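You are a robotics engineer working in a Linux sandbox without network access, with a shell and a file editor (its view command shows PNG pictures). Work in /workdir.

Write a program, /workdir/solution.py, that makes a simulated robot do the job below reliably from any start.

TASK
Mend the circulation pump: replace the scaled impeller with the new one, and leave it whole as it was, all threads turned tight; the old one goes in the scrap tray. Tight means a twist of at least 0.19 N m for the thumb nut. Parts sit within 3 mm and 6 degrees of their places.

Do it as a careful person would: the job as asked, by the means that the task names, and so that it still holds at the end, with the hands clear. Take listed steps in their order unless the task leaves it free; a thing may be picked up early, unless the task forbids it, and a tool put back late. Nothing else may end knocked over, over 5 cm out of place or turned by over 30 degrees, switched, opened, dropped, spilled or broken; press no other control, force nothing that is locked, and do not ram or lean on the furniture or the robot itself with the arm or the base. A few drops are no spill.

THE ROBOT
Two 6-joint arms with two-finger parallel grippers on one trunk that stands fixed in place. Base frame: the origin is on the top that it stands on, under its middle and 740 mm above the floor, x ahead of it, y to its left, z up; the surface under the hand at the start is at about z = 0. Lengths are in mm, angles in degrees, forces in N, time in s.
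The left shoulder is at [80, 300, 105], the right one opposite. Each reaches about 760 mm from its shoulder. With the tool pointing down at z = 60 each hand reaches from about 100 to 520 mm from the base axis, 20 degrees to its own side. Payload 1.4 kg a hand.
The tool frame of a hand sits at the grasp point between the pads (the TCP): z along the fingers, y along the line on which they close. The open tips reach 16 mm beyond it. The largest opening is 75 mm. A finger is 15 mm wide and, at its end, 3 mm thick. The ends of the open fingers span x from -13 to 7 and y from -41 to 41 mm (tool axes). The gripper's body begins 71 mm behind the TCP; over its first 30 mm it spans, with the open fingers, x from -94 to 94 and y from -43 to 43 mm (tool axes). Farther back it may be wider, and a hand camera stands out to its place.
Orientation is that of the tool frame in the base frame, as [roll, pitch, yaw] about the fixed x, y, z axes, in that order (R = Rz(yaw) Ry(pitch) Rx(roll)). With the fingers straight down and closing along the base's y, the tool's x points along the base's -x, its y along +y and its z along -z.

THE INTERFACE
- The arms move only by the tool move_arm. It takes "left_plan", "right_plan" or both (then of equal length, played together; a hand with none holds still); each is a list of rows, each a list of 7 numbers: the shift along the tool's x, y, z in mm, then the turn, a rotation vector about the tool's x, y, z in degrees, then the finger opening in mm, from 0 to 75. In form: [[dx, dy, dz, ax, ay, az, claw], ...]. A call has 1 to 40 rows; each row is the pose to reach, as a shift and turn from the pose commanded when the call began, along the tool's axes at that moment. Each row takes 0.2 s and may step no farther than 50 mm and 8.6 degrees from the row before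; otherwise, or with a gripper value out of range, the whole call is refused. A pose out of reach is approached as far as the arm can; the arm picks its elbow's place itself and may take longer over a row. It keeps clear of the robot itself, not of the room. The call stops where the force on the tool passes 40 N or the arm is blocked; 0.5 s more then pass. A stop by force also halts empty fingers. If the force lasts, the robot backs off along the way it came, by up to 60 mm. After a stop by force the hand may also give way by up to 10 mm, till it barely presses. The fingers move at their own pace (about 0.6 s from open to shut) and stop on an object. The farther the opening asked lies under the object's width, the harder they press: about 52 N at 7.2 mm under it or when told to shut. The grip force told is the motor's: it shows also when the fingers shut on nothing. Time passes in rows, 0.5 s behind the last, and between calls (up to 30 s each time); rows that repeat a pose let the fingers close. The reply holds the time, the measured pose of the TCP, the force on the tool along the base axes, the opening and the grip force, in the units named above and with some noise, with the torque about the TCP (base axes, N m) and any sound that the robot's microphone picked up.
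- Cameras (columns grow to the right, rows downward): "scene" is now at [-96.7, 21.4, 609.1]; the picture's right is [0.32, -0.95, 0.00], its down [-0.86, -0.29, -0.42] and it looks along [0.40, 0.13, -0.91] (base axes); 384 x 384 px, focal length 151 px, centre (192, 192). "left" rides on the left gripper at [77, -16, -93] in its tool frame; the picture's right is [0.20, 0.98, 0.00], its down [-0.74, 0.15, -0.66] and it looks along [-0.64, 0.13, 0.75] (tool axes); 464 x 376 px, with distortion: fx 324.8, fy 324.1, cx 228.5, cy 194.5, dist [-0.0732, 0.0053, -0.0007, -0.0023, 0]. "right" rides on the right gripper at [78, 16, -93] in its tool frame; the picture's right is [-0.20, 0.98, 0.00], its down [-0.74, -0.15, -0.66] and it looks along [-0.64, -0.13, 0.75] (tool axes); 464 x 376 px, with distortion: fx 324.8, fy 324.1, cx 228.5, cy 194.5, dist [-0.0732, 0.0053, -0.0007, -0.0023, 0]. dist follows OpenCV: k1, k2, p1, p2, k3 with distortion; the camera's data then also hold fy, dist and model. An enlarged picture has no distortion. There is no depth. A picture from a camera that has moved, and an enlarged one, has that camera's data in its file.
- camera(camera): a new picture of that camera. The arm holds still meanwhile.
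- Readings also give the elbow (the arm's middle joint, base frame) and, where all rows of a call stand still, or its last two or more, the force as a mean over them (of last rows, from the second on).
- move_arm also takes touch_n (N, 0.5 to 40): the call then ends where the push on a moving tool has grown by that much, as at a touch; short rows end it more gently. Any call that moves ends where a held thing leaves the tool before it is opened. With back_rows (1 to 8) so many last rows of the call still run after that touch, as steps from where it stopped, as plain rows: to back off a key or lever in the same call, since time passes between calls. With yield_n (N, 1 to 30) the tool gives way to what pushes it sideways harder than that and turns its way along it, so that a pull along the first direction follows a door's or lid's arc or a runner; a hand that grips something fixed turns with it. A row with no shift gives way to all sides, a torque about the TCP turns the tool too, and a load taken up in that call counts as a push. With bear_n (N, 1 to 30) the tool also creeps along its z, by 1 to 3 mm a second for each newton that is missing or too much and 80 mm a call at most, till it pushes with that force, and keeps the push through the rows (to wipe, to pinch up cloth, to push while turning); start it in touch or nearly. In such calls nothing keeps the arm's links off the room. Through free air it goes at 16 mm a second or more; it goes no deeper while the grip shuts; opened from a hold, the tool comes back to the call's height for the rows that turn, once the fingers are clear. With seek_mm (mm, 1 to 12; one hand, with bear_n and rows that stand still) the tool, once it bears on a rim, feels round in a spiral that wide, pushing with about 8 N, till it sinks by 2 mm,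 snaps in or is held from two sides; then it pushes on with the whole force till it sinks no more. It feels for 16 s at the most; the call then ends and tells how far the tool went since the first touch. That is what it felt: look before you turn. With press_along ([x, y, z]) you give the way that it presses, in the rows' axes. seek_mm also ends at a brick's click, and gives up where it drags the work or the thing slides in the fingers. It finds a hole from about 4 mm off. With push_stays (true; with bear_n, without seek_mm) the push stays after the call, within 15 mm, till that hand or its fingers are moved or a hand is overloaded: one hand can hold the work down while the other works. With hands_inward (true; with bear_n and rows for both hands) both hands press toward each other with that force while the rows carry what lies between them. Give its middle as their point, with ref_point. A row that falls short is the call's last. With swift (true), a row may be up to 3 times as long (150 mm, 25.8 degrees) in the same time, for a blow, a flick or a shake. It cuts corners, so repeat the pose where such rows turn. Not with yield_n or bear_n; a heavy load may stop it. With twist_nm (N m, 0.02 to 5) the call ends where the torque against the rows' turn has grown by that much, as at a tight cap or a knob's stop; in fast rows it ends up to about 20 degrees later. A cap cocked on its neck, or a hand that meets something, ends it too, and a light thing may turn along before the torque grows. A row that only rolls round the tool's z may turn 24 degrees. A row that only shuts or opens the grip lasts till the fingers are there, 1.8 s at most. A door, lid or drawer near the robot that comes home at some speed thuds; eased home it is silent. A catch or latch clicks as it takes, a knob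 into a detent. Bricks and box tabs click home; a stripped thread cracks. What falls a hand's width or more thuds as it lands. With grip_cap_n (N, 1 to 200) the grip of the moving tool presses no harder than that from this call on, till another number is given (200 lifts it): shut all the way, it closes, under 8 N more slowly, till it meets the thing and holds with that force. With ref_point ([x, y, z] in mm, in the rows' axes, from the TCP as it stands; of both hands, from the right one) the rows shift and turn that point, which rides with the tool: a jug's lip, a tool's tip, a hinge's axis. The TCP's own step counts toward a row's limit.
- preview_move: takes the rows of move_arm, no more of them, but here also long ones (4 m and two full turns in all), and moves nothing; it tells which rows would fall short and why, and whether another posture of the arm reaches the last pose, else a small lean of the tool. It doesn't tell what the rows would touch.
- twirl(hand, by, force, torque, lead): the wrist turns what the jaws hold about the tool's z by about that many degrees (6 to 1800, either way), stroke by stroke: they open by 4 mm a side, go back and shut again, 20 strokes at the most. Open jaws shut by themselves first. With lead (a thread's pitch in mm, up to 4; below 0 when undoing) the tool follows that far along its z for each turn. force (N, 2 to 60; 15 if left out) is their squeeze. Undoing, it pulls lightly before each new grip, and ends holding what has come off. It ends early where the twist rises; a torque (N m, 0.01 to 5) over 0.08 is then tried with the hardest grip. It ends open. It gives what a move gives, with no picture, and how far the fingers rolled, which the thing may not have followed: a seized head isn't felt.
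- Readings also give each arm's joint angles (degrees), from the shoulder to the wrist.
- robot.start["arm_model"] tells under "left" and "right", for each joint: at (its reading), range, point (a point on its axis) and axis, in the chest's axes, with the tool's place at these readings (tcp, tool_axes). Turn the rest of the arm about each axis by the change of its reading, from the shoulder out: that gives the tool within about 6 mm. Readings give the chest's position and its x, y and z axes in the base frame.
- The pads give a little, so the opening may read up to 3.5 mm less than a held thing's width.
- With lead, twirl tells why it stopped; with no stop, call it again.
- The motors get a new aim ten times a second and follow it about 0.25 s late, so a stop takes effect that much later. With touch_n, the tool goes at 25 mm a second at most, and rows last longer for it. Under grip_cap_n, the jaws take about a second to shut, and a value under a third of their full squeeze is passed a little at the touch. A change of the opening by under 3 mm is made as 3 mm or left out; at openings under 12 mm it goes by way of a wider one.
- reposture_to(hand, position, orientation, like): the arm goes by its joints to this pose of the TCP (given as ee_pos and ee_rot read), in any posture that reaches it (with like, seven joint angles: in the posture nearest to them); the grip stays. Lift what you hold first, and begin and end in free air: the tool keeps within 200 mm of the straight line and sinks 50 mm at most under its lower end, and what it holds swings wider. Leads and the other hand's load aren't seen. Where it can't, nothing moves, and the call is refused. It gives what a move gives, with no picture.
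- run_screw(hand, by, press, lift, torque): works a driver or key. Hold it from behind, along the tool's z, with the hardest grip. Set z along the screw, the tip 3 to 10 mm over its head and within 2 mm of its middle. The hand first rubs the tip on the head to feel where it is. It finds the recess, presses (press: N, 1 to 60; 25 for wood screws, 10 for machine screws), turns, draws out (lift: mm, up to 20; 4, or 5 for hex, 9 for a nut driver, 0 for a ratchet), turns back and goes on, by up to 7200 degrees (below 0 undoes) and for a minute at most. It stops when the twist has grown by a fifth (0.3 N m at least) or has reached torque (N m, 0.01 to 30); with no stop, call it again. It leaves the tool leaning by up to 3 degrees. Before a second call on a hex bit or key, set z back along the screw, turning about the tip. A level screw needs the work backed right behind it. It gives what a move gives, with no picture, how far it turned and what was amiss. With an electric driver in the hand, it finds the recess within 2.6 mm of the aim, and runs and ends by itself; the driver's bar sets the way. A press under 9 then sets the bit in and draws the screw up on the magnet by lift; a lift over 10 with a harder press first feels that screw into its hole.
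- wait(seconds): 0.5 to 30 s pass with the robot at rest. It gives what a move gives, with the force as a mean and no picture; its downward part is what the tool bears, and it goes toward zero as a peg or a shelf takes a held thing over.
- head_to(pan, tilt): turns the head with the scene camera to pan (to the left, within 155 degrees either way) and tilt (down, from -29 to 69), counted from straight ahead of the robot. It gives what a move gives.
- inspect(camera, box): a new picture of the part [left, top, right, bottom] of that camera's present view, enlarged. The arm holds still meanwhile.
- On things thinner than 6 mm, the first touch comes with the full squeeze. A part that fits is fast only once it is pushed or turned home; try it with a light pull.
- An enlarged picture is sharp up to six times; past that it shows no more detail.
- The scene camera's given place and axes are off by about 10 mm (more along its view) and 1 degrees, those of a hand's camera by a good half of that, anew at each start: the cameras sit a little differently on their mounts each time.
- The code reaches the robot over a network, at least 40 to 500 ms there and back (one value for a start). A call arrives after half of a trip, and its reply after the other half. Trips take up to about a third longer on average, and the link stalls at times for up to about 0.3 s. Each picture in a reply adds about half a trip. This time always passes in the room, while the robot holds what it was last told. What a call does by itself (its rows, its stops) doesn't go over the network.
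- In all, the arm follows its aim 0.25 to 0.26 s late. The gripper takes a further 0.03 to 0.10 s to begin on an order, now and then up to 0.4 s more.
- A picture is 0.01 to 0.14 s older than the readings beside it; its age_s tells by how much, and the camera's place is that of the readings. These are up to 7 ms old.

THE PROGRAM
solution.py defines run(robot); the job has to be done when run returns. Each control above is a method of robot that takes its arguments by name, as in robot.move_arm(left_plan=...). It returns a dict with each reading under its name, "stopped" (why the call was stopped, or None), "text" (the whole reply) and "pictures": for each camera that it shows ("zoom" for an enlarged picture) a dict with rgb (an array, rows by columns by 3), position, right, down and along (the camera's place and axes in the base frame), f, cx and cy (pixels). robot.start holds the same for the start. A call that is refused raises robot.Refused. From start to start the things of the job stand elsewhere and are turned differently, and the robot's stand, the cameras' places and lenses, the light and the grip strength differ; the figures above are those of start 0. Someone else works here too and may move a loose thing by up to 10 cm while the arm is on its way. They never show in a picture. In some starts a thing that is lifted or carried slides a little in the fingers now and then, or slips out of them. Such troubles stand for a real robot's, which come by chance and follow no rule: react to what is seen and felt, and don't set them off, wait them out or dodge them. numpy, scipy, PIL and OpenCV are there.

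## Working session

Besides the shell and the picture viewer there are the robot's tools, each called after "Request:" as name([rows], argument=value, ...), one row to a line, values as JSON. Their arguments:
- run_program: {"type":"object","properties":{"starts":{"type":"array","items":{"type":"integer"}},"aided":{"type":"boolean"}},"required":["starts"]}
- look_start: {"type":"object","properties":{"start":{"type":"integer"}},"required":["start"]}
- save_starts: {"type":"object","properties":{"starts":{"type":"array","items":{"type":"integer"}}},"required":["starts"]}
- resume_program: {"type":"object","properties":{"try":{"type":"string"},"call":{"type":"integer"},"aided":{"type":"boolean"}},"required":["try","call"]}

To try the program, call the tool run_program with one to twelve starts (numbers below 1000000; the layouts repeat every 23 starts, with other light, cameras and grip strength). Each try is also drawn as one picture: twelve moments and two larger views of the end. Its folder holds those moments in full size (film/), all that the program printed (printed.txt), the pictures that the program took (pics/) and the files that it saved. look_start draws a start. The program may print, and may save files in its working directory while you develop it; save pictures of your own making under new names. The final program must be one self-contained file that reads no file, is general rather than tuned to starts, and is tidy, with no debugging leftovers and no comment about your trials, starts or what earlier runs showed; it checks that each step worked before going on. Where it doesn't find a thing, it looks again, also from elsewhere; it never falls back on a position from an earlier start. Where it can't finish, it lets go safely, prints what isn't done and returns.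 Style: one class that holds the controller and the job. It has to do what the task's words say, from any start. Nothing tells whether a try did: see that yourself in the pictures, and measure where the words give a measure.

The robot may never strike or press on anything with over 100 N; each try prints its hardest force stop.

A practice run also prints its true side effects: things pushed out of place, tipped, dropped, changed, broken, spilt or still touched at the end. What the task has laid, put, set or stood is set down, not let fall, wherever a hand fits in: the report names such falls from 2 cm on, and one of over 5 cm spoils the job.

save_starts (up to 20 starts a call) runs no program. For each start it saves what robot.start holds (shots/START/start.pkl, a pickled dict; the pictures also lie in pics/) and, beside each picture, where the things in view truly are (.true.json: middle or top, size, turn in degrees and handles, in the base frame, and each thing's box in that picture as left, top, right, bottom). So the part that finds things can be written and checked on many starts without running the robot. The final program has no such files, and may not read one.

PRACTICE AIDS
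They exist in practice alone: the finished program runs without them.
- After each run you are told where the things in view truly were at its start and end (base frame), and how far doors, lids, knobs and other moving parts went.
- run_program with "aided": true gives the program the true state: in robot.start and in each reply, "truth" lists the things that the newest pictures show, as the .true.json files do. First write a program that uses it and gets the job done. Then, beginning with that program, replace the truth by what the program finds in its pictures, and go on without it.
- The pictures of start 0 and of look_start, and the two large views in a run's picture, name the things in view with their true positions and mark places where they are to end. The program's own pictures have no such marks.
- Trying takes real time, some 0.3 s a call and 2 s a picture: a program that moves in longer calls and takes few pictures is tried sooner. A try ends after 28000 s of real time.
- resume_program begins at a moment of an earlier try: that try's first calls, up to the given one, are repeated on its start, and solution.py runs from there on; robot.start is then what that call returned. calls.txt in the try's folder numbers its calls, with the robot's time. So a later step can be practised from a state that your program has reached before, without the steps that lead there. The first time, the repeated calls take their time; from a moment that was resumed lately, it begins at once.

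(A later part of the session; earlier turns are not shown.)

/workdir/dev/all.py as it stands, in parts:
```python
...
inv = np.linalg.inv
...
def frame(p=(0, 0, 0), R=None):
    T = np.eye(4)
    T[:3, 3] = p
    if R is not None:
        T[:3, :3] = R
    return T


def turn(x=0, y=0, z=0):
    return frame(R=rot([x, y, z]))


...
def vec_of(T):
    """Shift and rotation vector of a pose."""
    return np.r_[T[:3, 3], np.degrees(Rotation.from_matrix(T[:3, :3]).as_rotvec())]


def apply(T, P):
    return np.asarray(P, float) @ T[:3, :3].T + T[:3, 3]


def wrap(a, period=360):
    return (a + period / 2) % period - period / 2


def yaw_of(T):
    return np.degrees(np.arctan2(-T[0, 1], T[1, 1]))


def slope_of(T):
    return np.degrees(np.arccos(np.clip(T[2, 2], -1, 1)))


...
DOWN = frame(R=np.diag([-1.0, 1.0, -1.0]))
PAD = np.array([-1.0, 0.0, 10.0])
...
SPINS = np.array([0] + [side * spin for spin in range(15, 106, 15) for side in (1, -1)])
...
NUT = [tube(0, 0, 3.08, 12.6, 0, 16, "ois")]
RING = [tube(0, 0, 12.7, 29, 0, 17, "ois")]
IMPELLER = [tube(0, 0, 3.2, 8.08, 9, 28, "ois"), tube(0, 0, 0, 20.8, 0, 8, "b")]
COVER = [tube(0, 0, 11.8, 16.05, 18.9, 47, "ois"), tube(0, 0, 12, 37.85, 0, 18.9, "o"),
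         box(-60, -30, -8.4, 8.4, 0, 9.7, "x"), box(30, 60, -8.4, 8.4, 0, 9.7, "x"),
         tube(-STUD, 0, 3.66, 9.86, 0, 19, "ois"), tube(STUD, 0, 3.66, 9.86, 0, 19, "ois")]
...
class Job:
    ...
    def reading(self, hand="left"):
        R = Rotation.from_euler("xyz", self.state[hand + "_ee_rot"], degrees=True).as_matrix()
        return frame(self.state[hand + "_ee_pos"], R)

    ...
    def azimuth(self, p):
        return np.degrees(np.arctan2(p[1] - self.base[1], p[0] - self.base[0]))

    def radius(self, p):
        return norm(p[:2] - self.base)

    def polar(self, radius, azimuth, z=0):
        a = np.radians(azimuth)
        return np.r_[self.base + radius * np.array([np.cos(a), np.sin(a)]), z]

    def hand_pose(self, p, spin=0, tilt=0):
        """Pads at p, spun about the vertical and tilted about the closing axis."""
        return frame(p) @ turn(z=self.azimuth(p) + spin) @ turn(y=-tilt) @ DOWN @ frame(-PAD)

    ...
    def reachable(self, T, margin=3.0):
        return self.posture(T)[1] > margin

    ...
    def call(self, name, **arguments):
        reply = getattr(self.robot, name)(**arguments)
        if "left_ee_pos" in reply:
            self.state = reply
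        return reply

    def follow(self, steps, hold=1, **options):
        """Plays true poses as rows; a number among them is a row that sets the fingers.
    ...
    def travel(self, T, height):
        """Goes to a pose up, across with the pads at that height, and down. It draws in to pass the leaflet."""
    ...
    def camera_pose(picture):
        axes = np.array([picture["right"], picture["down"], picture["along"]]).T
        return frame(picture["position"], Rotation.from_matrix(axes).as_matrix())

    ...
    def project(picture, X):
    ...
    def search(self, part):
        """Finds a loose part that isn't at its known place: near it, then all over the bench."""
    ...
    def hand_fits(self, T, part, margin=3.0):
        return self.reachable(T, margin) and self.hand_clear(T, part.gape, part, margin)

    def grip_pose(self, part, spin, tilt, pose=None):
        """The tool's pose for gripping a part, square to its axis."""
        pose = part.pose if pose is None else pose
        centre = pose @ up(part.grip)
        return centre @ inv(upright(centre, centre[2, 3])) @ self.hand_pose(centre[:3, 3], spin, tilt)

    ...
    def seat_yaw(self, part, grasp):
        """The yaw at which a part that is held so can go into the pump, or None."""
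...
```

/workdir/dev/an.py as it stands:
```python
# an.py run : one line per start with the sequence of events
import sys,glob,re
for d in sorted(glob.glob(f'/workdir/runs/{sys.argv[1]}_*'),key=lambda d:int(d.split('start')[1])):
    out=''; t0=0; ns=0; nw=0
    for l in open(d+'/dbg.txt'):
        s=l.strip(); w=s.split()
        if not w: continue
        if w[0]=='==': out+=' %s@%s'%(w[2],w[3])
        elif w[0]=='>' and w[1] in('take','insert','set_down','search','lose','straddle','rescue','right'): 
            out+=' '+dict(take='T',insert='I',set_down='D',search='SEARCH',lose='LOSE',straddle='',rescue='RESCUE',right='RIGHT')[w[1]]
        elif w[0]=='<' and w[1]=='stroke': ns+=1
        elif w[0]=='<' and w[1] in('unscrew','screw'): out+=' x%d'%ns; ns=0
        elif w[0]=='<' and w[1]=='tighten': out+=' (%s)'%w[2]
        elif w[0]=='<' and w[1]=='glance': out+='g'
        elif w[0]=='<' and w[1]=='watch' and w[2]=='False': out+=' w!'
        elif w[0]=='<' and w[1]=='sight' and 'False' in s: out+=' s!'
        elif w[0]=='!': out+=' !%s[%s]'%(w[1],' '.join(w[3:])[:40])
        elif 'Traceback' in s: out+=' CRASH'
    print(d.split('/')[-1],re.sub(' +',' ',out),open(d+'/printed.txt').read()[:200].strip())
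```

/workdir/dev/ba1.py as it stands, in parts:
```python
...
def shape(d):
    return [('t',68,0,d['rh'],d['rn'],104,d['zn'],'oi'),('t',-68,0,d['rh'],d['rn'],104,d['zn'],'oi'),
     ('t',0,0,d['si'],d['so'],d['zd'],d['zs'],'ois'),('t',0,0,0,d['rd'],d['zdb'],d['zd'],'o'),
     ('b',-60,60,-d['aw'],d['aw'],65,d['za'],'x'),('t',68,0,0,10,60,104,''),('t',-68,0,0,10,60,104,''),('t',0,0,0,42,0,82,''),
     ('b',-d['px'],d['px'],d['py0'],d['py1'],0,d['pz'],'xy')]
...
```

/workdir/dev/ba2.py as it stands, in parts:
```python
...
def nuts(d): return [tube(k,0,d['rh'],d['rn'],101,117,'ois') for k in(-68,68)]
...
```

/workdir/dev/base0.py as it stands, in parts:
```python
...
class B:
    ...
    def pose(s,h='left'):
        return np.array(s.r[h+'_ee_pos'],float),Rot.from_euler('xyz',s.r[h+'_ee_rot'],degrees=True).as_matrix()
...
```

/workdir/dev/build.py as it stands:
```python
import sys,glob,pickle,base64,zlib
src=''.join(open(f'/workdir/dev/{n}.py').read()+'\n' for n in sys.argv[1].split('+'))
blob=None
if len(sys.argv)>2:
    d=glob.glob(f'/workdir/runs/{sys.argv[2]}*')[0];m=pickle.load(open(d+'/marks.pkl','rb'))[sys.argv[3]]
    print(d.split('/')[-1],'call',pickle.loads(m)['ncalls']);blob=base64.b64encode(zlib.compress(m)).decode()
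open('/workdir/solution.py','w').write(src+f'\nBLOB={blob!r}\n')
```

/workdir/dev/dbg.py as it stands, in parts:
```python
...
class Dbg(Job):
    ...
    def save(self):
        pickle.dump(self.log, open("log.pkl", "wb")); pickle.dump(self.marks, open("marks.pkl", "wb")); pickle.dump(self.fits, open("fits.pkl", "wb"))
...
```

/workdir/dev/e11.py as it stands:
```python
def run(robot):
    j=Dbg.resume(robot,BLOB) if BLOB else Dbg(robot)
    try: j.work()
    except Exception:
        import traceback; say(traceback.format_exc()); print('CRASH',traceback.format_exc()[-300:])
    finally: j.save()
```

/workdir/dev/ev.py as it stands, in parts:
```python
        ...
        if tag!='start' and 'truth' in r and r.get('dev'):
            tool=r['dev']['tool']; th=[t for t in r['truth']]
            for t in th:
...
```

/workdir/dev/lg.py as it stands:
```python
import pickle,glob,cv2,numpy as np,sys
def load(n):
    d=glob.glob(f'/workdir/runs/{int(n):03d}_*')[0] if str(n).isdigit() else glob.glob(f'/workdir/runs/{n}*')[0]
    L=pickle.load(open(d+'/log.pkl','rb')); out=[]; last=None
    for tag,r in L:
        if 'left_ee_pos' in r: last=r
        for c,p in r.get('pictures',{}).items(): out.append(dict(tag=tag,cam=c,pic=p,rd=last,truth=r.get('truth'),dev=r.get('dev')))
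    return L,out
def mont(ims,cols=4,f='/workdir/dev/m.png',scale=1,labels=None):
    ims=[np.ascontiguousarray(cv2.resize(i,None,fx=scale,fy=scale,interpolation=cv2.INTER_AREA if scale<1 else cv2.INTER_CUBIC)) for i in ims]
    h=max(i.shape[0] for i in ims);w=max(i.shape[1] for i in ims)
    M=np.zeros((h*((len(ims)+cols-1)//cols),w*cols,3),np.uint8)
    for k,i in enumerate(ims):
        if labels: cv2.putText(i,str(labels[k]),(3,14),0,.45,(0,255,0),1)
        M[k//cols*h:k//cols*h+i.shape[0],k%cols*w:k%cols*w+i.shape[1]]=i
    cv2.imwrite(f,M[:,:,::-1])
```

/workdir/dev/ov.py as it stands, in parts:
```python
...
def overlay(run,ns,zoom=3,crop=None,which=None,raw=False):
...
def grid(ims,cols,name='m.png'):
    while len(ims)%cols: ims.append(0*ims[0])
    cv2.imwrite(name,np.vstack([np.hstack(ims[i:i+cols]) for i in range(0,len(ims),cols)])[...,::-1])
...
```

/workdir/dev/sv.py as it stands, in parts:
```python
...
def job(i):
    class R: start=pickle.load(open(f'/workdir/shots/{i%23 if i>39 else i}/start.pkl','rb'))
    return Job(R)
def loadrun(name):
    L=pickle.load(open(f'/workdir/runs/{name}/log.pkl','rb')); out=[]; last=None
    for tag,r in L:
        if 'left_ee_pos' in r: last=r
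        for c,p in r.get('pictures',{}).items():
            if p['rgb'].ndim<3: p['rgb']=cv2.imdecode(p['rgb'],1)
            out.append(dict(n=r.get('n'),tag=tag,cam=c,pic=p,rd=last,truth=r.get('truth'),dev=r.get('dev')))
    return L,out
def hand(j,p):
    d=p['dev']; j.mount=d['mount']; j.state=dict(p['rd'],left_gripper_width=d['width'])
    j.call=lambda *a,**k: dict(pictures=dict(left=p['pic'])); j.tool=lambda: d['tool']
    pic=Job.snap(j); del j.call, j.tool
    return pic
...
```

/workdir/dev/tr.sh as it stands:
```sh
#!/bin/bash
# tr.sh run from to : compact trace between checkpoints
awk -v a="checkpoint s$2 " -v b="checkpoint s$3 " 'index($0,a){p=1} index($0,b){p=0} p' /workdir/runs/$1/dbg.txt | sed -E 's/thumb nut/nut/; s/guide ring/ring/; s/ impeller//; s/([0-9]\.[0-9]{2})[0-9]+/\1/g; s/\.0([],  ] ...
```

View /workdir/dev/m.png

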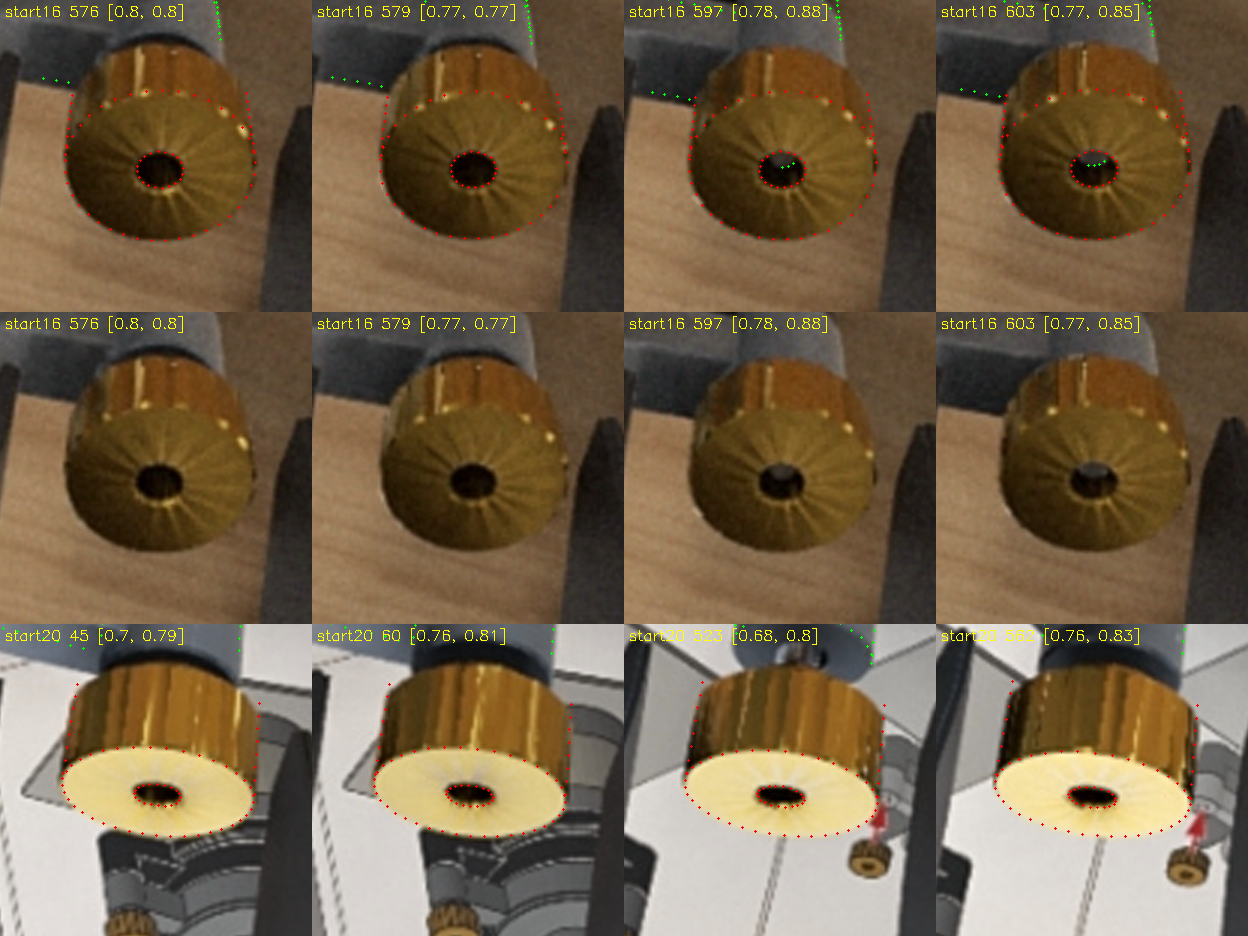

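```bash
cd /workdir/dev; export OMP_NUM_THREADS=1; sed -i "s/th=\[t for t in r\['truth'\]\]/th=[t for t in r['truth'] if 'centre' in t]/" ev.py; python ev.py 017; ./tr.sh 017_start20 10 99 | grep -v ' fit ' | cut -c1-130 | sed -n '7,34p';  ./tr.sh 017_start16 0 1 | grep -E 'fit|glance|>|scan' | cut -c1-130 | head -30
```

```text
017_start0
   91-93 SLIDE nut0 [2.1 2.3 1.5] tilt 1>1
   251-253 SLIDE scaled impeller [3.5 4.5 4.3] tilt 0>1
   275-277 SLIDE new impeller [-1.3  5.  -2.4] tilt 0>0
   328-330 SLIDE guide ring [ 0.1 -2.6 -2.5] tilt 1>1
   530-532 SLIDE nut1 [-1.3  4.8 -0.5] tilt 0>0
017_start7
   171-173 SLIDE nut1 [ 3.5 -0.3 -0.8] tilt 0>0
   205-207 SLIDE pump cover [4.3 2.1 2.3] tilt 0>1
   232-234 SLIDE guide ring [ 6.4 -0.6  5.8] tilt 0>2
   268-270 SLIDE scaled impeller [-2.8  1.9  2.2] tilt 0>0
   291-293 SLIDE new impeller [-5.2  0.1 -2.6] tilt 0>1
   338-340 SLIDE guide ring [-5.8  0.3 -6.5] tilt 0>1
   345-350 SLIDE new impeller [  0.6  -0.2 -14.3] tilt 1>1
   385-387 SLIDE pump cover [-5.2  0.1 -2.3] tilt 1>1
   587-589 SLIDE nut1 [6.1 2.3 1.5] tilt 0>1
   611-613 SLIDE nut1 [ 5.3  2.1 -2.1] tilt 1>1
017_start9
   85-87 SLIDE nut0 [3.7 5.2 1.6] tilt 0>0
   154-156 SLIDE nut1 [3.1 3.2 0.6] tilt 0>0
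   217-219 SLIDE guide ring [2.8 3.  1.6] tilt 0>1
   249-251 SLIDE scaled impeller [7.6 4.2 5.3] tilt 0>23
   272-274 SLIDE new impeller [ 2.5  8.1 -0. ] tilt 0>0
   331-333 SLIDE guide ring [-2.8 -5.2 -1.7] tilt 1>1
   420-422 SLIDE nut0 [-2.  -5.1 -1.8] tilt 0>1
   527-529 SLIDE nut1 [-3.4 -9.5 -2.1] tilt 1>1
017_start14
   182-184 SLIDE nut1 [ 1.  -0.5  3.9] tilt 0>2
   314-321 SLIDE new impeller [ 5.5  1.4 -1.8] tilt 2>1
   414-416 SLIDE new impeller [-3.4  1.8 -0.5] tilt 5>4
   469-474 SLIDE new impeller [  1.   -2.  -13.1] tilt 0>0
> insert nut/hand call 598 t 823.9
 < watch r352 az-32 z153.4 s0 t25 w24.1 F[-2.5,0.9,-1.5]  [342,116,141] t0 y14 err [12.3 -1.2 1.6]
 < watch r354 az-32 z142.2 s-1 t27 w24.1 F[-0.3,-1.5,0.1]  [346,117,129] t1 y13 err [12.3 -0.6 2.2]
 < watch r354 az-32 z136.1 s-0 t27 w24.1 F[-3.2,2,-2.2]  [346,118,124] t1 y14 err [12.2 -2.1 1. ]
 < watch r355 az-32 z135.7 s-1 t27 w24.1 F[-1.3,1,-2]  [346,117,123] t1 y14 err [12.1 -2.6 1.7]
 < slide_to 4 4.24 r356 az-32 z134 s-1 t27 w24.1 F[0.1,1,-1]  [347,116,121] t1 y13 err [11.7 -2.2 1.9]
< insert r354 az-32 z158.4 s-1 t27 w24.1 F[-1.5,1.2,-2.1]  [346,117,146] t1 y13 err [11.7 -2.2 1.3]
> insert nut/hand call 618 t 844.6
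 < watch r356 az-32 z158.8 s-0 t26 w24.1 F[-1.2,1.1,-0.3]  [346,116,146] t1 y14 err [12.1 -1.8 2. ]
 < watch r355 az-32 z141.5 s-0 t27 w24.1 F[0.5,-1.4,0.1]  [345,116,129] t1 y14 err [13.1 -1.5 1.5]
 < watch r355 az-32 z135.7 s-0 t27 w24.1 F[-0.6,1.2,-0.8]  [346,118,123] t1 y14 err [12.8 -1.8 1.7]
 < watch r355 az-32 z136.1 s0 t27 w24.1 F[-1.4,0.7,-2.2]  [346,117,123] t1 y14 err [12.3 -2.2 2.1]
 < slide_to 4 4.26 r355 az-32 z134 s0 t26 w24.1 F[0.9,-0.7,0.1]  [345,116,121] t0 y14 err [12.2 -2.4 2. ]
< insert r355 az-32 z157.7 s0 t27 w24.1 F[-1.3,0.2,-0.6]  [346,116,145] t1 y14 err [11.9 -2.2 1.7]
> insert nut/hand call 639 t 865.0
 < watch r355 az-32 z157.7 s0 t27 w24.1 F[-0.9,1.6,-1.2]  [345,116,145] t1 y14 err [12.4 -1.4 1.9]
 < watch r355 az-32 z141.4 s0 t27 w24.1 F[1.2,-0.9,-0.5]  [345,116,129] t1 y14 err [13.3 -0.8 1.3]
 < watch r355 az-31 z136 s-0 t27 w24.1 F[-0.8,0.5,-1.3]  [346,118,123] t1 y14 err [13. -1.6 2. ]
 < watch r355 az-32 z136.7 s0 t27 w24.1 F[3.2,-0.4,0.5]  [346,117,124] t1 y14 err [12.3 -1.9 1.7]
 < slide_to 4 4.31 r356 az-32 z134.1 s-0 t27 w24.1 F[-1.7,1,-2.1]  [347,116,121] t2 y14 err [12.3 -2.1 2. ]
< insert r355 az-32 z159.3 s0 t27 w24.1 F[-1.2,1.4,-1.2]  [346,116,147] t1 y14 err [12.2 -2.4 1.2]
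> insert nut/hand call 659 t 884.1
 < watch r355 az-32 z159.3 s0 t27 w24.1 F[-0.9,0.6,-2.1]  [346,116,147] t1 y14 err [12.2 -2.4 1.3]
 < watch r355 az-32 z140.3 s-0 t27 w24.1 F[3.4,-1.5,3.5]  [345,117,127] t1 y14 err [12.6 -2.7 2.3]
 < watch r355 az-32 z136 s-0 t27 w24.1 F[0.4,0.1,-1.7]  [345,117,123] t1 y14 err [13. -1.9 1.9]
 < watch r355 az-32 z136.3 s-0 t27 w24.1 F[-0.1,0.8,-0.8]  [345,117,124] t1 y14 err [13.2 -1.8 1.2]
 < watch r355 az-32 z136.4 s-0 t27 w24.1 F[-0.6,-0.7,-0.7]  [346,117,124] t1 y14 err [12.8 -1. 1.4]
 < slide_to 4 4.01 r356 az-31 z133.5 s-0 t27 w24.1 F[-0.5,0,0.6]  [347,117,121] t1 y14 err [13.1 -1.3 1.4]
> survey call 0 t 0.0
 > find_pump call 0 t 0.0
 scan [(0.39,[210,410],100),(0.26,[764,596],88)]
 < glance 30 r191 az37 z159.3 s-0 t0 w75 F[0.7,1.6,0.4] 
 scan [(0.25,[220,406],100),(0.11,[170,444],116),(0.11,[202,354],96)]
 fit 14 pump25 0.82 [-0.7 0. 1.9 -1.2 0.8 0.8]
 > calibrate call 14 t 14.2
 fit 16 pump25 0.82 [ 0.1 0.5 -0.7 -1.1 1. -0. ]
 fit 18 pump25 0.81 [ 0.6 -0.4 0.7 -0.4 -0.1 0.2]
 fit 20 pump25 0.81 [ 0.7 -0.6 0.6 -0.2 -0.3 -0. ]
 fit 22 pump25 0.74 [-0.5 -0. 0.1 0.1 0.1 -0.1]
 fit 24 pump25 0.79 [-0.7 -0. -1. 0.2 0.2 -0.2]
 fit 26 pump25 0.78 [-0.7 0.2 -0.8 0.2 0.1 0. ]
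 fit 28 pump25 0.75 [ 1. 0.7 0.3 0.1 -0.1 0.2]
 fit 28 pump25 0.65 [ 5.5 0.4 -2.4 0.1 -0.2 -0.5]
 scan [(0.86,[210,146],80),(0.28,[260,136],80),(0.25,[146,154],80),(0.23,[204,96],84)]
 scan [(0.29,[198,674],90),(0.17,[14,676],90),(0.16,[220,484],88),(0.15,[468,-18],0)]
 scan [(0.77,[480,358],-90),(0.59,[484,250],-90),(0.57,[480,468],-90),(0.48,[480,136],-90)]
 fit 39 pump25 0.67 [ 5.6 0.3 -2.5 0.1 -0.2 -0.5]
 scan [(0.86,[210,146],80),(0.28,[260,136],80),(0.26,[160,156],76),(0.23,[204,96],84)]
 scan [(0.29,[204,680],88),(0.17,[220,482],88),(0.17,[24,658],172),(0.15,[468,-18],0)]
 scan [(0.77,[480,358],-90),(0.59,[484,250],-90),(0.57,[480,468],-90),(0.47,[480,136],-90)]
 fit 50 pump25 0.36 [ 5. 1.3 -1.1 0.1 -0.2 -0.5]
 scan [(0.85,[204,150],80),(0.26,[154,156],78),(0.25,[254,140],78),(0.23,[214,200],80)]
 scan [(0.53,[194,688],92),(0.29,[88,688],90),(0.22,[78,572],144),(0.18,[294,692],92)]
 scan [(0.41,[488,284],-164),(0.41,[590,138],-174),(0.4,[592,322],-156),(0.39,[256,446],-124)]
 scan [(0.77,[108,630],92),(0.32,[296,646],92),(0.3,[270,610],92),(0.26,[286,506],92)]
 < glance r285 az81 z159 s0 t3 w75 F[0.2,2.5,1] 
 scan [(0.71,[106,632],92),(0.24,[108,620],92),(0.15,[96,618],92),(0.15,[120,624],92)]
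 fit 52 imp 0.94 [-3.9 -0.7 2.5 -0. -0. -0. ]Traceback (most recent call last):
  File "/workdir/dev/ev.py", line 23, in <module>
    prev[n]=(c,rel,inh,grip,t['tilt'],r['n'])
                            ~^^^^^^^^
KeyError: 'tilt'
```

```bash
cd /workdir/dev; export OMP_NUM_THREADS=1; grep -h '  ! ' ../runs/017_start7/dbg.txt | cut -c1-260; ./tr.sh 017_start7 10 99 | grep -v ' fit ' | tail -22 | cut -c1-120;  python - <<'EOF'
from sv import *
L,o=loadrun('017_start7')
p=[p for p in o if p['n']==589][0]; print([t for t in p['truth'] if 'nut' in t['name']])
for tag,r in L:
    if 683<=r['n']<=694 and 'left_ee_pos' in r: print(r['n'],r['left_gripper_width'],r['left_gripper_force'],r['left_force'],r['left_moment'],r['left_ee_pos'],r['left_ee_rot'])
EOF
cat > ck.py <<'EOF'
from sv import *
def ck(run,name):
    st=pickle.loads(pickle.load(open(f'/workdir/runs/{run}/marks.pkl','rb'))[name]); j=job(int(run.split('start')[1])%23); j.__dict__.update(st)
    for p in j.parts: p.shape=next(s for s in (NUT,RING,COVER,IMPELLER) if len(s)==len(p.shape) and s[0][4]==p.shape[0][4])
    return j
def desc(j,T): return 'r%3.0f az%.0f s%4.0f t%2.0f'%(j.radius(apply(T,PAD)),j.azimuth(apply(T,PAD)),wrap(yaw_of(T)-j.azimuth(apply(T,PAD))),slope_of(T@DOWN))
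EOF
./tr.sh 017_start20 10 99 | grep -v ' fit ' | head -7 | cut -c1-120; python - <<'EOF'
from ck import *
j=ck('017_start20','s10'); n=j.nuts[1]; print(n.pose[:3,3], j.leaflet[:3,3],yaw_of(j.leaflet))
for tilt in (0,6,12,18,24):
    print(tilt,[(int(s),j.seat_yaw(n,inv(inv(n.pose)@j.grip_pose(n,s,tilt))) is not None) for s in SPINS if j.hand_fits(j.grip_pose(n,s,tilt),n)])
EOF
```

```text
   ! 689 1108.3 stopped in row 13 (left hand): the held thing left the tool; the commanded pose is now the measured one []
   ! 692 1115.5 stopped in row 10 (left hand): the held thing left the tool; the commanded pose is now the measured one []
 < nut_height nut/stud 0.00 r261 az-21 z109.9 s40 t1 w39.6 F[0.8,-1.1,0.3]  [301,200,109] t0 y117 err [1. 6.6 0.8]
 < stroke nut/stud 0 115 40 -115 19.63 r261 az-21 z109.4 s40 t1 w39.6 F[1.6,0.1,0.7]  [301,200,109] t0 y-63 err [1. 6.6 
 < nut_height nut/stud 0.73 r261 az-21 z109.4 s40 t1 w39.6 F[1.6,0.1,0.7]  [301,200,109] t0 y-63 err [ 0.8 7. -0.2]
 < stroke nut/stud 0 115 40 -115 19.63 r261 az-21 z109.4 s40 t1 w39.6 F[5,-0.5,1.4]  [301,200,109] t0 y-63 err [ 0.8 7. 
 < nut_height nut/stud 0.54 r261 az-21 z109.4 s40 t1 w39.6 F[5,-0.5,1.4]  [301,200,109] t0 y-63 err [1.3 6.8 0. ]
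 < stroke nut/stud 0 115 40 -115 19.63 r262 az-21 z109.4 s40 t0 w39.6 F[2.6,-0.7,2.4]  [301,200,109] t0 y-63 err [1.3 6.
 < nut_height nut/stud 0.83 r262 az-21 z109.4 s40 t0 w39.6 F[2.6,-0.7,2.4]  [301,200,109] t0 y-63 err [0.9 6.9 0.2]
 < stroke nut/stud 0 115 40 -115 19.63 r262 az-21 z110.2 s40 t1 w39.6 F[0.8,-1.3,0.3]  [301,200,109] t0 y-63 err [0.9 6.
 < nut_height nut/stud 0.84 r262 az-21 z110.2 s40 t1 w39.6 F[0.8,-1.3,0.3]  [301,200,109] t0 y-63 err [0.7 7.1 0.2]
 < stroke nut/stud 0 115 40 -115 19.63 r262 az-21 z108.8 s40 t0 w39.6 F[0.8,-0.8,1]  [301,200,109] t0 y-64 err [0.7 7.1 
 < nut_height nut/stud 0.00 r262 az-21 z108.8 s40 t0 w39.6 F[0.8,-0.8,1]  [301,200,109] t0 y-64 err [0.4 6.3 0.6]
 < stroke nut/stud 0 115 40 -115 19.63 r261 az-21 z110 s40 t1 w39.6 F[0.8,0,0.8]  [301,199,109] t0 y-64 err [0.4 7.3 0.6
 < nut_height nut/stud 1.37 r261 az-21 z110 s40 t1 w39.6 F[0.8,0,0.8]  [301,199,109] t0 y-64 err [0.9 8.1 0.3]
 ! 689 1108.3 stopped in row 13 (left hand): the held thing left the tool; the commanded pose is now the measured one []
 < stroke nut/stud 0 115 40 -115 19.63 stopped in row 13 (left hand): the held thing left the tool; the commanded pose i
 < nut_height nut/stud 0.00 r257 az-21 z110.9 s39 t2 w39.9 F[0.9,-1,0]  [301,199,109] t0 y-64 err [0. 7.5 1.1]
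 ! 692 1115.5 stopped in row 10 (left hand): the held thing left the tool; the commanded pose is now the measured one []
 < stroke nut/stud 0 115 40 -115 19.63 stopped in row 10 (left hand): the held thing left the tool; the commanded pose i
 < nut_height nut/stud 0.00 r256 az-22 z111.8 s40 t1 w39.9 F[1.4,-0.6,1.4]  [301,199,109] t0 y-64 err [-0.2 7.1 0.8]
 > tighten nut/stud 0 40 19.63 call 694 t 1119.0
 < tighten 0.32 r255 az-22 z111.6 s40 t1 w39.6 F[2.7,-0.8,0.3]  [301,199,109] t0 y-64 err [-0.2 7.1 0.8]
< screw r252 az-22 z142 s40 t2 w39.6 F[-1.1,0.9,-1.3]  [301,199,109] t0 y-64 err [-0.2 7.1 0.8]
[{'name': 'thumb nut', 'centre': [260.0, 329.0, 109.0], 'size': [26.0, 26.0, 16.0], 'yaw': -89.0, 'tilt': 0, 'foot_top_z': [101.0, 117.0]}, {'name': 'thumb nut', 'centre': [343.0, 408.0, 37.0], 'size': [26.0, 26.0, 16.0], 'yaw': -75.0, 'tilt': 1, 'foot_top_z': [29.0, 46.0]}]
683 24.8 29.0 [-1.4, -0.7, 0.2] [-0.08, -0.25, 0.25] [299.3, 201.7, 117.8] [-179.5, 2.5, 47.7]
684 39.6 0.1 [0.8, -0.8, 1.0] [0.04, 0.01, -0.01] [304.1, 197.9, 119.5] [-179.1, -1.6, -159.2]
686 24.8 29.6 [-1.5, 1.2, -0.3] [-0.01, 0.06, 0.24] [299.3, 201.4, 118.4] [179.3, 3.1, 47.1]
687 39.6 0.1 [0.8, 0.0, 0.8] [-0.02, 0.01, -0.06] [302.7, 197.7, 120.8] [-177.9, -1.5, -159.5]
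689 19.1 0.0 [-0.2, 0.1, -0.8] [0.0, -0.01, -0.01] [312.9, 183.2, 118.8] [-179.7, 5.5, 110.0]
690 39.9 0.0 [0.9, -1.0, 0.0] [0.01, -0.01, 0.01] [300.4, 202.0, 121.5] [179.9, -1.8, -159.1]
692 18.8 0.0 [0.7, -0.2, 0.3] [0.0, -0.03, 0.01] [320.9, 199.9, 122.6] [-178.5, 4.8, 173.7]
693 39.9 0.1 [1.4, -0.6, 1.4] [-0.01, 0.01, -0.01] [297.5, 198.0, 122.7] [-178.7, -2.7, -159.6]
== checkpoint s10 589 813.8
> take nut/bench pump call 589 t 813.8
 < sight nut/bench True r314 az-42 z41.4 s30 t24 w39.8 F[0.6,0,0.3]  [281,93,8] t0 y35 err [14.1 -3.5 1.5]
 < sight nut/bench True r317 az-42 z21.6 s30 t25 w39.6 F[-6,-0.8,8.5]  [281,93,8] t0 y35 err [14.1 -3.2 1.3]
 < watch True r313 az-42 z35.4 s30 t24 w24.1 F[-0.1,0.1,-1.5]  [277,96,22] t2 y34 err [12.2 -3.1 2.7]
< take r313 az-42 z35.4 s30 t24 w24.1 F[-0.1,0.1,-1.5]  [277,96,22] t2 y34 err [12.2 -3.1 2.7]
> insert nut/hand call 598 t 823.9
[295.02  88.96   0.29] [580. -54.   0.] -134.0
0 []
6 [(-30, False)]
12 []
18 []
24 [(30, True), (45, True), (60, True), (75, True), (90, True)]
```

```bash
cd /workdir/dev; export OMP_NUM_THREADS=1; python - <<'EOF'
from ov import *
L,o=loadrun('017_start20')
for tag,r in L:
    if 589<=r['n']<=598 and 'left_ee_pos' in r: print(r['n'],r['left_gripper_width'],r['left_force'],r['left_moment'],r['left_ee_pos'],r['left_ee_rot'],r['left_joint angles'])
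grid(overlay('017_start20',[590,594,598],1),3)
EOF
```

```text
589 39.8 [-2.1, 0.7, -1.5] [0.03, -0.03, -0.03] [478.5, 128.4, 139.4] [-179.3, 20.0, 140.8] [21.4, 34.1, 0.0, 56.5, 70.4, 83.4, -16.8]
590 39.8 [0.6, 0.0, 0.3] [0.0, 0.0, -0.05] [279.6, 103.4, 46.6] [177.7, 21.6, 165.8] [45.0, -0.2, 0.0, 122.8, 39.8, 102.8, 29.2]
592 39.8 [-1.0, 1.8, -0.3] [-0.04, 0.01, -0.05] [281.0, 102.9, 34.8] [177.5, 21.4, 165.7] [44.9, 1.3, 0.0, 124.1, 37.3, 102.9, 29.1]
593 39.6 [-6.0, -0.8, 8.5] [0.1, -1.1, 0.16] [283.5, 102.9, 26.7] [176.8, 22.3, 165.7] [45.1, 2.0, 0.0, 125.4, 34.7, 104.0, 29.3]
595 39.6 [-5.4, -1.0, 9.6] [0.11, -1.17, 0.17] [283.8, 102.8, 26.1] [176.6, 22.7, 165.8] [45.3, 2.0, 0.0, 125.7, 34.3, 104.4, 29.4]
596 24.1 [-2.8, 0.9, 7.3] [0.03, -0.42, 0.12] [284.7, 103.7, 26.0] [176.8, 22.8, 166.1] [45.0, 1.9, 0.0, 125.9, 34.1, 104.4, 29.5]
597 24.1 [-0.1, 0.1, -1.5] [0.01, -0.01, 0.0] [280.7, 105.8, 40.9] [176.8, 21.0, 165.7] [44.7, 0.9, 0.0, 122.9, 39.5, 103.3, 29.1]
```

View /workdir/dev/m.png

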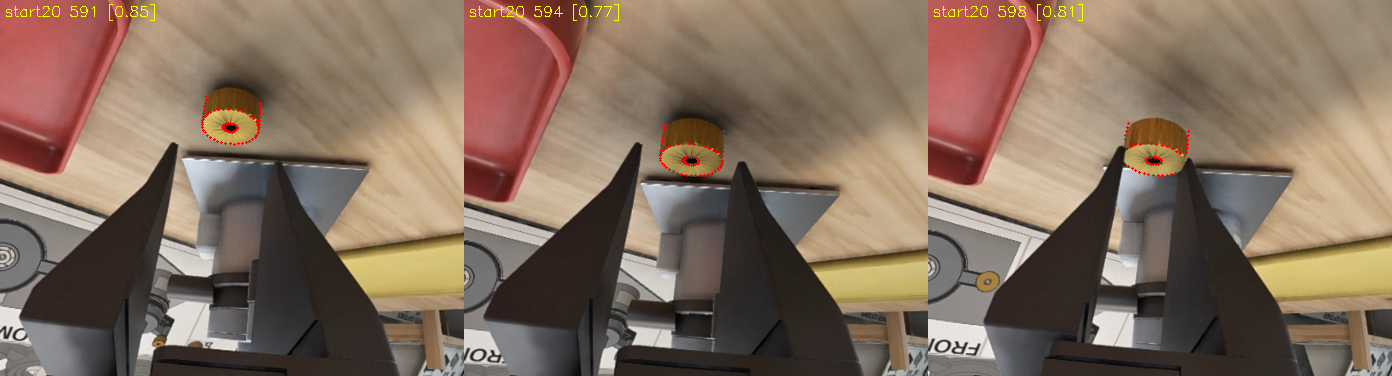

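```bash
cd /workdir/dev; cat > e12.py <<'EOF'
def run(robot):
    j=Dbg(robot); out={}
    j.travel(j.hand_pose(j.polar(280,0,160)),160)
    for az in (-110,-80,-45,0,60,100):
      for z in (10,110):
        for tilt in (-16,0,12,24,36):
          for spin in (0,50,-50,105,-105):
            rows=[[*map(float,vec_of(inv(j.command)@j.hand_pose(j.polar(r,az,z),spin,tilt))),40.] for r in range(290,94,-5)]
            try: r=robot.preview_move(left_plan=rows); out[az,z,tilt,spin]=r['text']
            except robot.Refused as e: out[az,z,tilt,spin]='REFUSED '+str(e)
    pickle.dump(out,open('pv.pkl','wb')); pics=[]
    for op in (75,40,15):
      for spin in (90,0):
        T=frame((430,90,230))@turn(z=-30)@turn(y=-90)@turn(z=spin)@DOWN
        j.follow([op]); 
        j.call('reposture_to',hand='left',position=list(map(float,T[:3,3])),orientation=list(map(float,Rotation.from_matrix(T[:3,:3]).as_euler('xyz',degrees=True))))
        j.command=j.reading()
        w=j.call('camera',camera='scene')['pictures']['scene']
        u,v=j.project(w,apply(inv(j.camera_pose(w)),apply(T,(-20,0,-60))))
        p=j.call('inspect',camera='scene',box=[int(u-45),int(v-45),int(u+45),int(v+45)])['pictures']['zoom']
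        pics.append((op,spin,j.reading(),p))
    pickle.dump(pics,open('hand.pkl','wb')); j.save()
EOF
python build.py p1+p2+p3+p4+p5+p6+p7+dbg+e12
```

```text
(no output)
```

Request:
run_program(starts=[9], aided=true)

```text
start 9: the program ran to its end; ended at 140 s after 325 calls; force stops 0; side effects: none; picture: runs/018_start9/film.png
truly, at the start (base frame, mm): pump motor middle [280.0, 113.0, 57.0], turned -101.0 degrees; new impeller middle [280.0, 316.0, 18.0], turned -91.0 degrees; pump cover middle [276.0, 114.0, 105.0], turned -101.0 degrees; thumb nut middle [288.0, 181.0, 109.0], turned -101.0 degrees; thumb nut middle [263.0, 47.0, 109.0], turned -101.0 degrees; scrap top [399.0, -205.0, 4.0], turned -95.0 degrees; parts tray middle [371.0, 374.0, 6.0], turned -91.0 degrees; scrap tray middle [399.0, -205.0, 13.0], turned -95.0 degrees; leaflet middle [635.0, 50.0, 133.0], turned -90.0 degrees
truly, at the end (base frame, mm): pump motor middle [280.0, 113.0, 57.0], turned -101.0 degrees; new impeller middle [280.0, 316.0, 18.0], turned -91.0 degrees; pump cover middle [276.0, 114.0, 105.0], turned -101.0 degrees; thumb nut middle [288.0, 181.0, 109.0], turned -101.0 degrees; thumb nut middle [263.0, 47.0, 109.0], turned -101.0 degrees; scrap top [399.0, -205.0, 4.0], turned -95.0 degrees; scrap tray middle [399.0, -205.0, 13.0], turned -95.0 degrees; leaflet middle [635.0, 50.0, 133.0], turned -90.0 degrees; parts tray middle [371.0, 374.0, 6.0], turned -91.0 degrees
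<frozen runpy>:88: UserWarning: Gimbal lock detected. Setting third angle to zero since it is not possible to uniquely determine all angles.
```

```bash
cd /workdir/dev; export OMP_NUM_THREADS=1; python - <<'EOF'
from ov import *
import re
pv=pickle.load(open('../runs/018_start9/pv.pkl','rb'))
print(pv[0,10,24,0][:700]); print(pv[-110,10,0,0][:500])
j=job(9); ims=[]
for op,spin,T,p in pickle.load(open('../runs/018_start9/hand.pkl','rb')):
    if op==15: continue
    im=cv2.resize(p['rgb'],(640,640),interpolation=cv2.INTER_CUBIC); im=(255*(im/255.)**.6).astype(np.uint8); s=640/p['rgb'].shape[0]; C=inv(j.camera_pose(p))@T
    for a in range(-100,101,20):
        for z in range(-120,21,20):
            P=(a,0,z) if spin==90 else (0,a,z)
            u,v=(j.project(p,apply(C,P))+.5)*s
            cv2.circle(im,(int(u),int(v)),2,(255,0,0) if (a or z) else (0,255,0),-1)
            if z==20: cv2.putText(im,str(a),(int(u),int(v)-4),0,.4,(0,0,255),1)
    ims.append(im)
grid(ims,2)
EOF
```

```text
left hand would fall short: row 19, 20, 21, 22, 23, 24, 25, 26, 27, 28, 29, 30, 31, 32, 33, 34, 35, 36, 37, 38, 39, 40 (row 19: the arm would meet the robot's body; short by 7.0 mm and 0.0 degrees; no clear posture reaches the last pose from here)
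left hand would fall short: row 1, 2, 3, 4, 5, 6, 7, 8, 9, 10, 11, 12, 13, 14, 15, 16, 17, 18, 19, 20, 21, 22, 23, 24, 25, 26, 27, 28, 29, 30, 31, 32, 33, 34, 35, 36, 37, 38, 39, 40 (row 1: the arm would meet the robot's body; short by 131.0 mm and 29.0 degrees; no clear posture reaches the last pose from here)
```

View /workdir/dev/m.png

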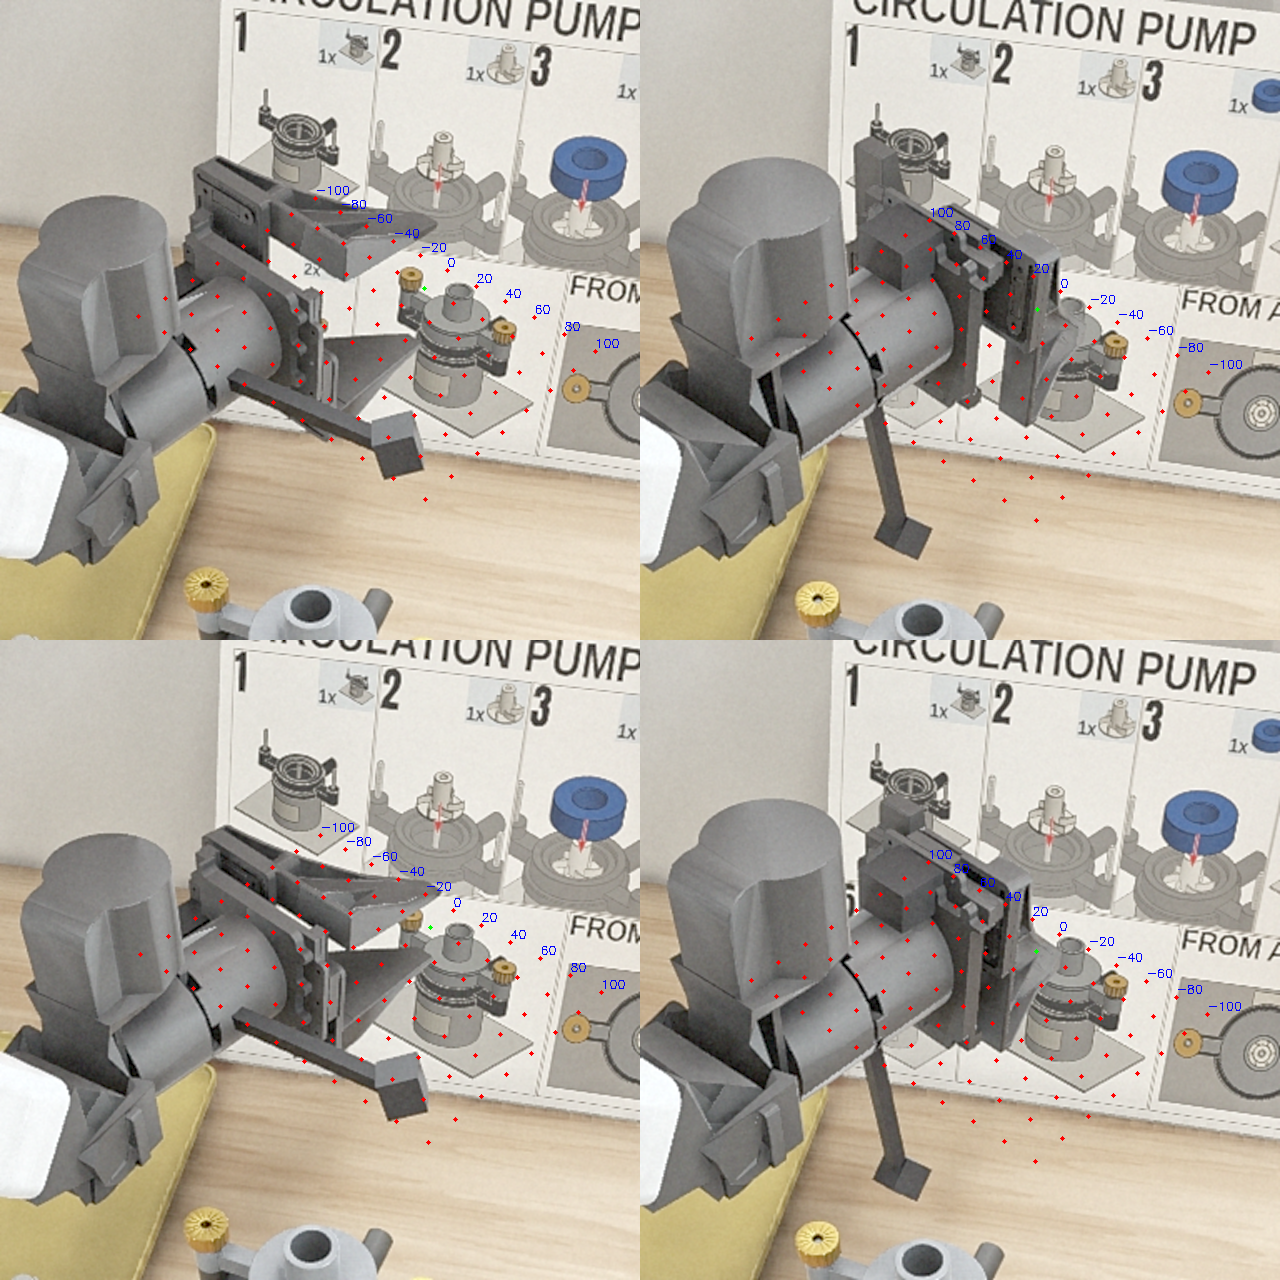

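```bash
cd /workdir/dev; export OMP_NUM_THREADS=1; python - <<'EOF'
from sv import *
import re
pv=pickle.load(open('../runs/018_start9/pv.pkl','rb')); j=job(9)
for az in (-110,-80,-45,0,60,100):
  for z in (10,110):
    s='az%4d z%3d '%(az,z)
    for tilt in (-16,0,12,24,36):
      s+='|t%d '%tilt
      for spin in (0,50,-50,105,-105):
        t=pv[az,z,tilt,spin]; m=re.search(r'row (\d+): ([^;]*)',t)
        mine=next((r for r in range(290,94,-5) if not j.reachable(j.hand_pose(j.polar(r,az,z),spin,tilt),0)),0)
        s+= ('%d%s'%(295-5*int(m[1]),'b' if 'body' in m[2] else 'j') if m else 'REF' if 'REFUSED' in t else '-')+('*' if m and mine>=295-5*int(m[1])-5 else '')+' '
    print(s)
print(set(re.search(r'row (\d+): ([^;]*)',t)[2] for t in pv.values() if re.search(r'row (\d+): ([^;]*)',t)))
EOF
```

```text
az-110 z 10 |t-16 290b 290b 290b 290b 290b |t0 290b 290b 290b 290b 290j |t12 290b 290b 290b 290b 290j |t24 290b 290b 290b 290b 290j |t36 290b 290b 290b 290b* 290j* 
az-110 z110 |t-16 290b* 290b 290b 290b 290j |t0 290b 290b 290b 290b 290j |t12 290b 290b 290b 290b 290j |t24 290b 290b 290b 290b 290j |t36 290b 290b 290b 290b* 290j* 
az -80 z 10 |t-16 220b 120b 290b 165b 290j |t0 160b 130b 290b 160b 290j |t12 185b 145b 290b 275b 290j |t24 200b 160b 170b 290b 290j |t36 260b 290b 180b 290b* 290j* 
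az -80 z110 |t-16 290j* 95b 275b 105b* 290j |t0 - 95b 95b 105b* 290j |t12 100b 95b 95b 115j* 290j |t24 145b - 95b 245b 290j |t36 190b 105j* 105j* 290j* 290j* 
az -45 z 10 |t-16 125b - 125b 125b 170b |t0 160b 100b 130b 130b 155b |t12 185b 120b 135b 135b 135b |t24 200b 125b 140b 135b* 130j* |t36 235b 125b 140b 290j* 290j* 
az -45 z110 |t-16 290j* 95b 95b 105b* 105b* |t0 - 95b 95b 105b* 105b* |t12 100b 95b 95b 115j* 115j* |t24 145b - 95b 160j* 160j* |t36 190b 105j* 105j* 290j* 290j* 
az   0 z 10 |t-16 125b - 110b 125b 125b |t0 160b 100b 115b 130b 130b |t12 185b 120b 115b 130b 130b |t24 200b 125b 125b 135j* 135j* |t36 200b 130b 150b 290j* 290j* 
az   0 z110 |t-16 290j* 95b 95b 105b* 105b* |t0 - 95b 95b 105b* 105b* |t12 100b 95b 95b 115j* 115j* |t24 140b - 95b 160j* 160j* |t36 190b 105j* 105j* 290j* 290j* 
az  60 z 10 |t-16 125b 135b 110b 170b 140b |t0 160b 145b 115b 165b 145b |t12 185b 150b 115b 155b 145b |t24 200b 155b 125b 145b* 145b* |t36 210b 160b 145b 290j* 290j* 
az  60 z110 |t-16 290j* 95b 95b 105b* 105b* |t0 - 95b 95b 105b* 105b* |t12 100b 95b 95b 115j* 115j* |t24 140b - 95b 160j* 160j* |t36 190b 105j* 105j* 290j* 290j* 
az 100 z 10 |t-16 125b 120b 140b 290j 165b |t0 160b 130b 150b 290j 165b |t12 190b 145b 160b 290j 165b |t24 200b 160b 170b 290j 160b |t36 290b 175b 180b 290j* 290j* 
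az 100 z110 |t-16 290j* 95b 95b 290j 105b* |t0 - 100b 100b 290j 105b* |t12 100b 95b 100b 290j 115j* |t24 145b - 95b 290j 160j* |t36 190b 105j* 105j* 290j* 290j* 
{'joint 4 at its end (1 is at the shoulder)', 'joint 6 at its end (1 is at the shoulder)', "the arm would meet the robot's body", 'joint 4, 6 at its end (1 is at the shoulder)'}
```

```bash
cd /workdir/dev
for s in 0 7 9 14 16 20; do ./tr.sh 017_start$s 9 99 | grep -E '< straddle|< screw' | sed -E 's/.* y(-?[0-9]+) err.*/\1/' | paste - - | awk -v s=$s '{d=($1-$2+720)%360; print "start",s,"from",$1,"to",$2,"turned mod 360",d}'; done; grep -n "twist" /workdir/runs/007*/calls.txt | head -3
```

```text
start 0 from -11 to -31 turned mod 360 20
start 0 from -10 to -31 turned mod 360 21
start 7 from -67 to -89 turned mod 360 22
start 7 from -44 to -64 turned mod 360 20
start 9 from -164 to 175 turned mod 360 21
start 9 from -122 to -139 turned mod 360 17
start 14 from 139 to 117 turned mod 360 22
start 14 from -157 to 176 turned mod 360 27
start 16 from -41 to  turned mod 360 319
start 20 from 127 to 124 turned mod 360 3
start 20 from 14 to -11 turned mod 360 25
```

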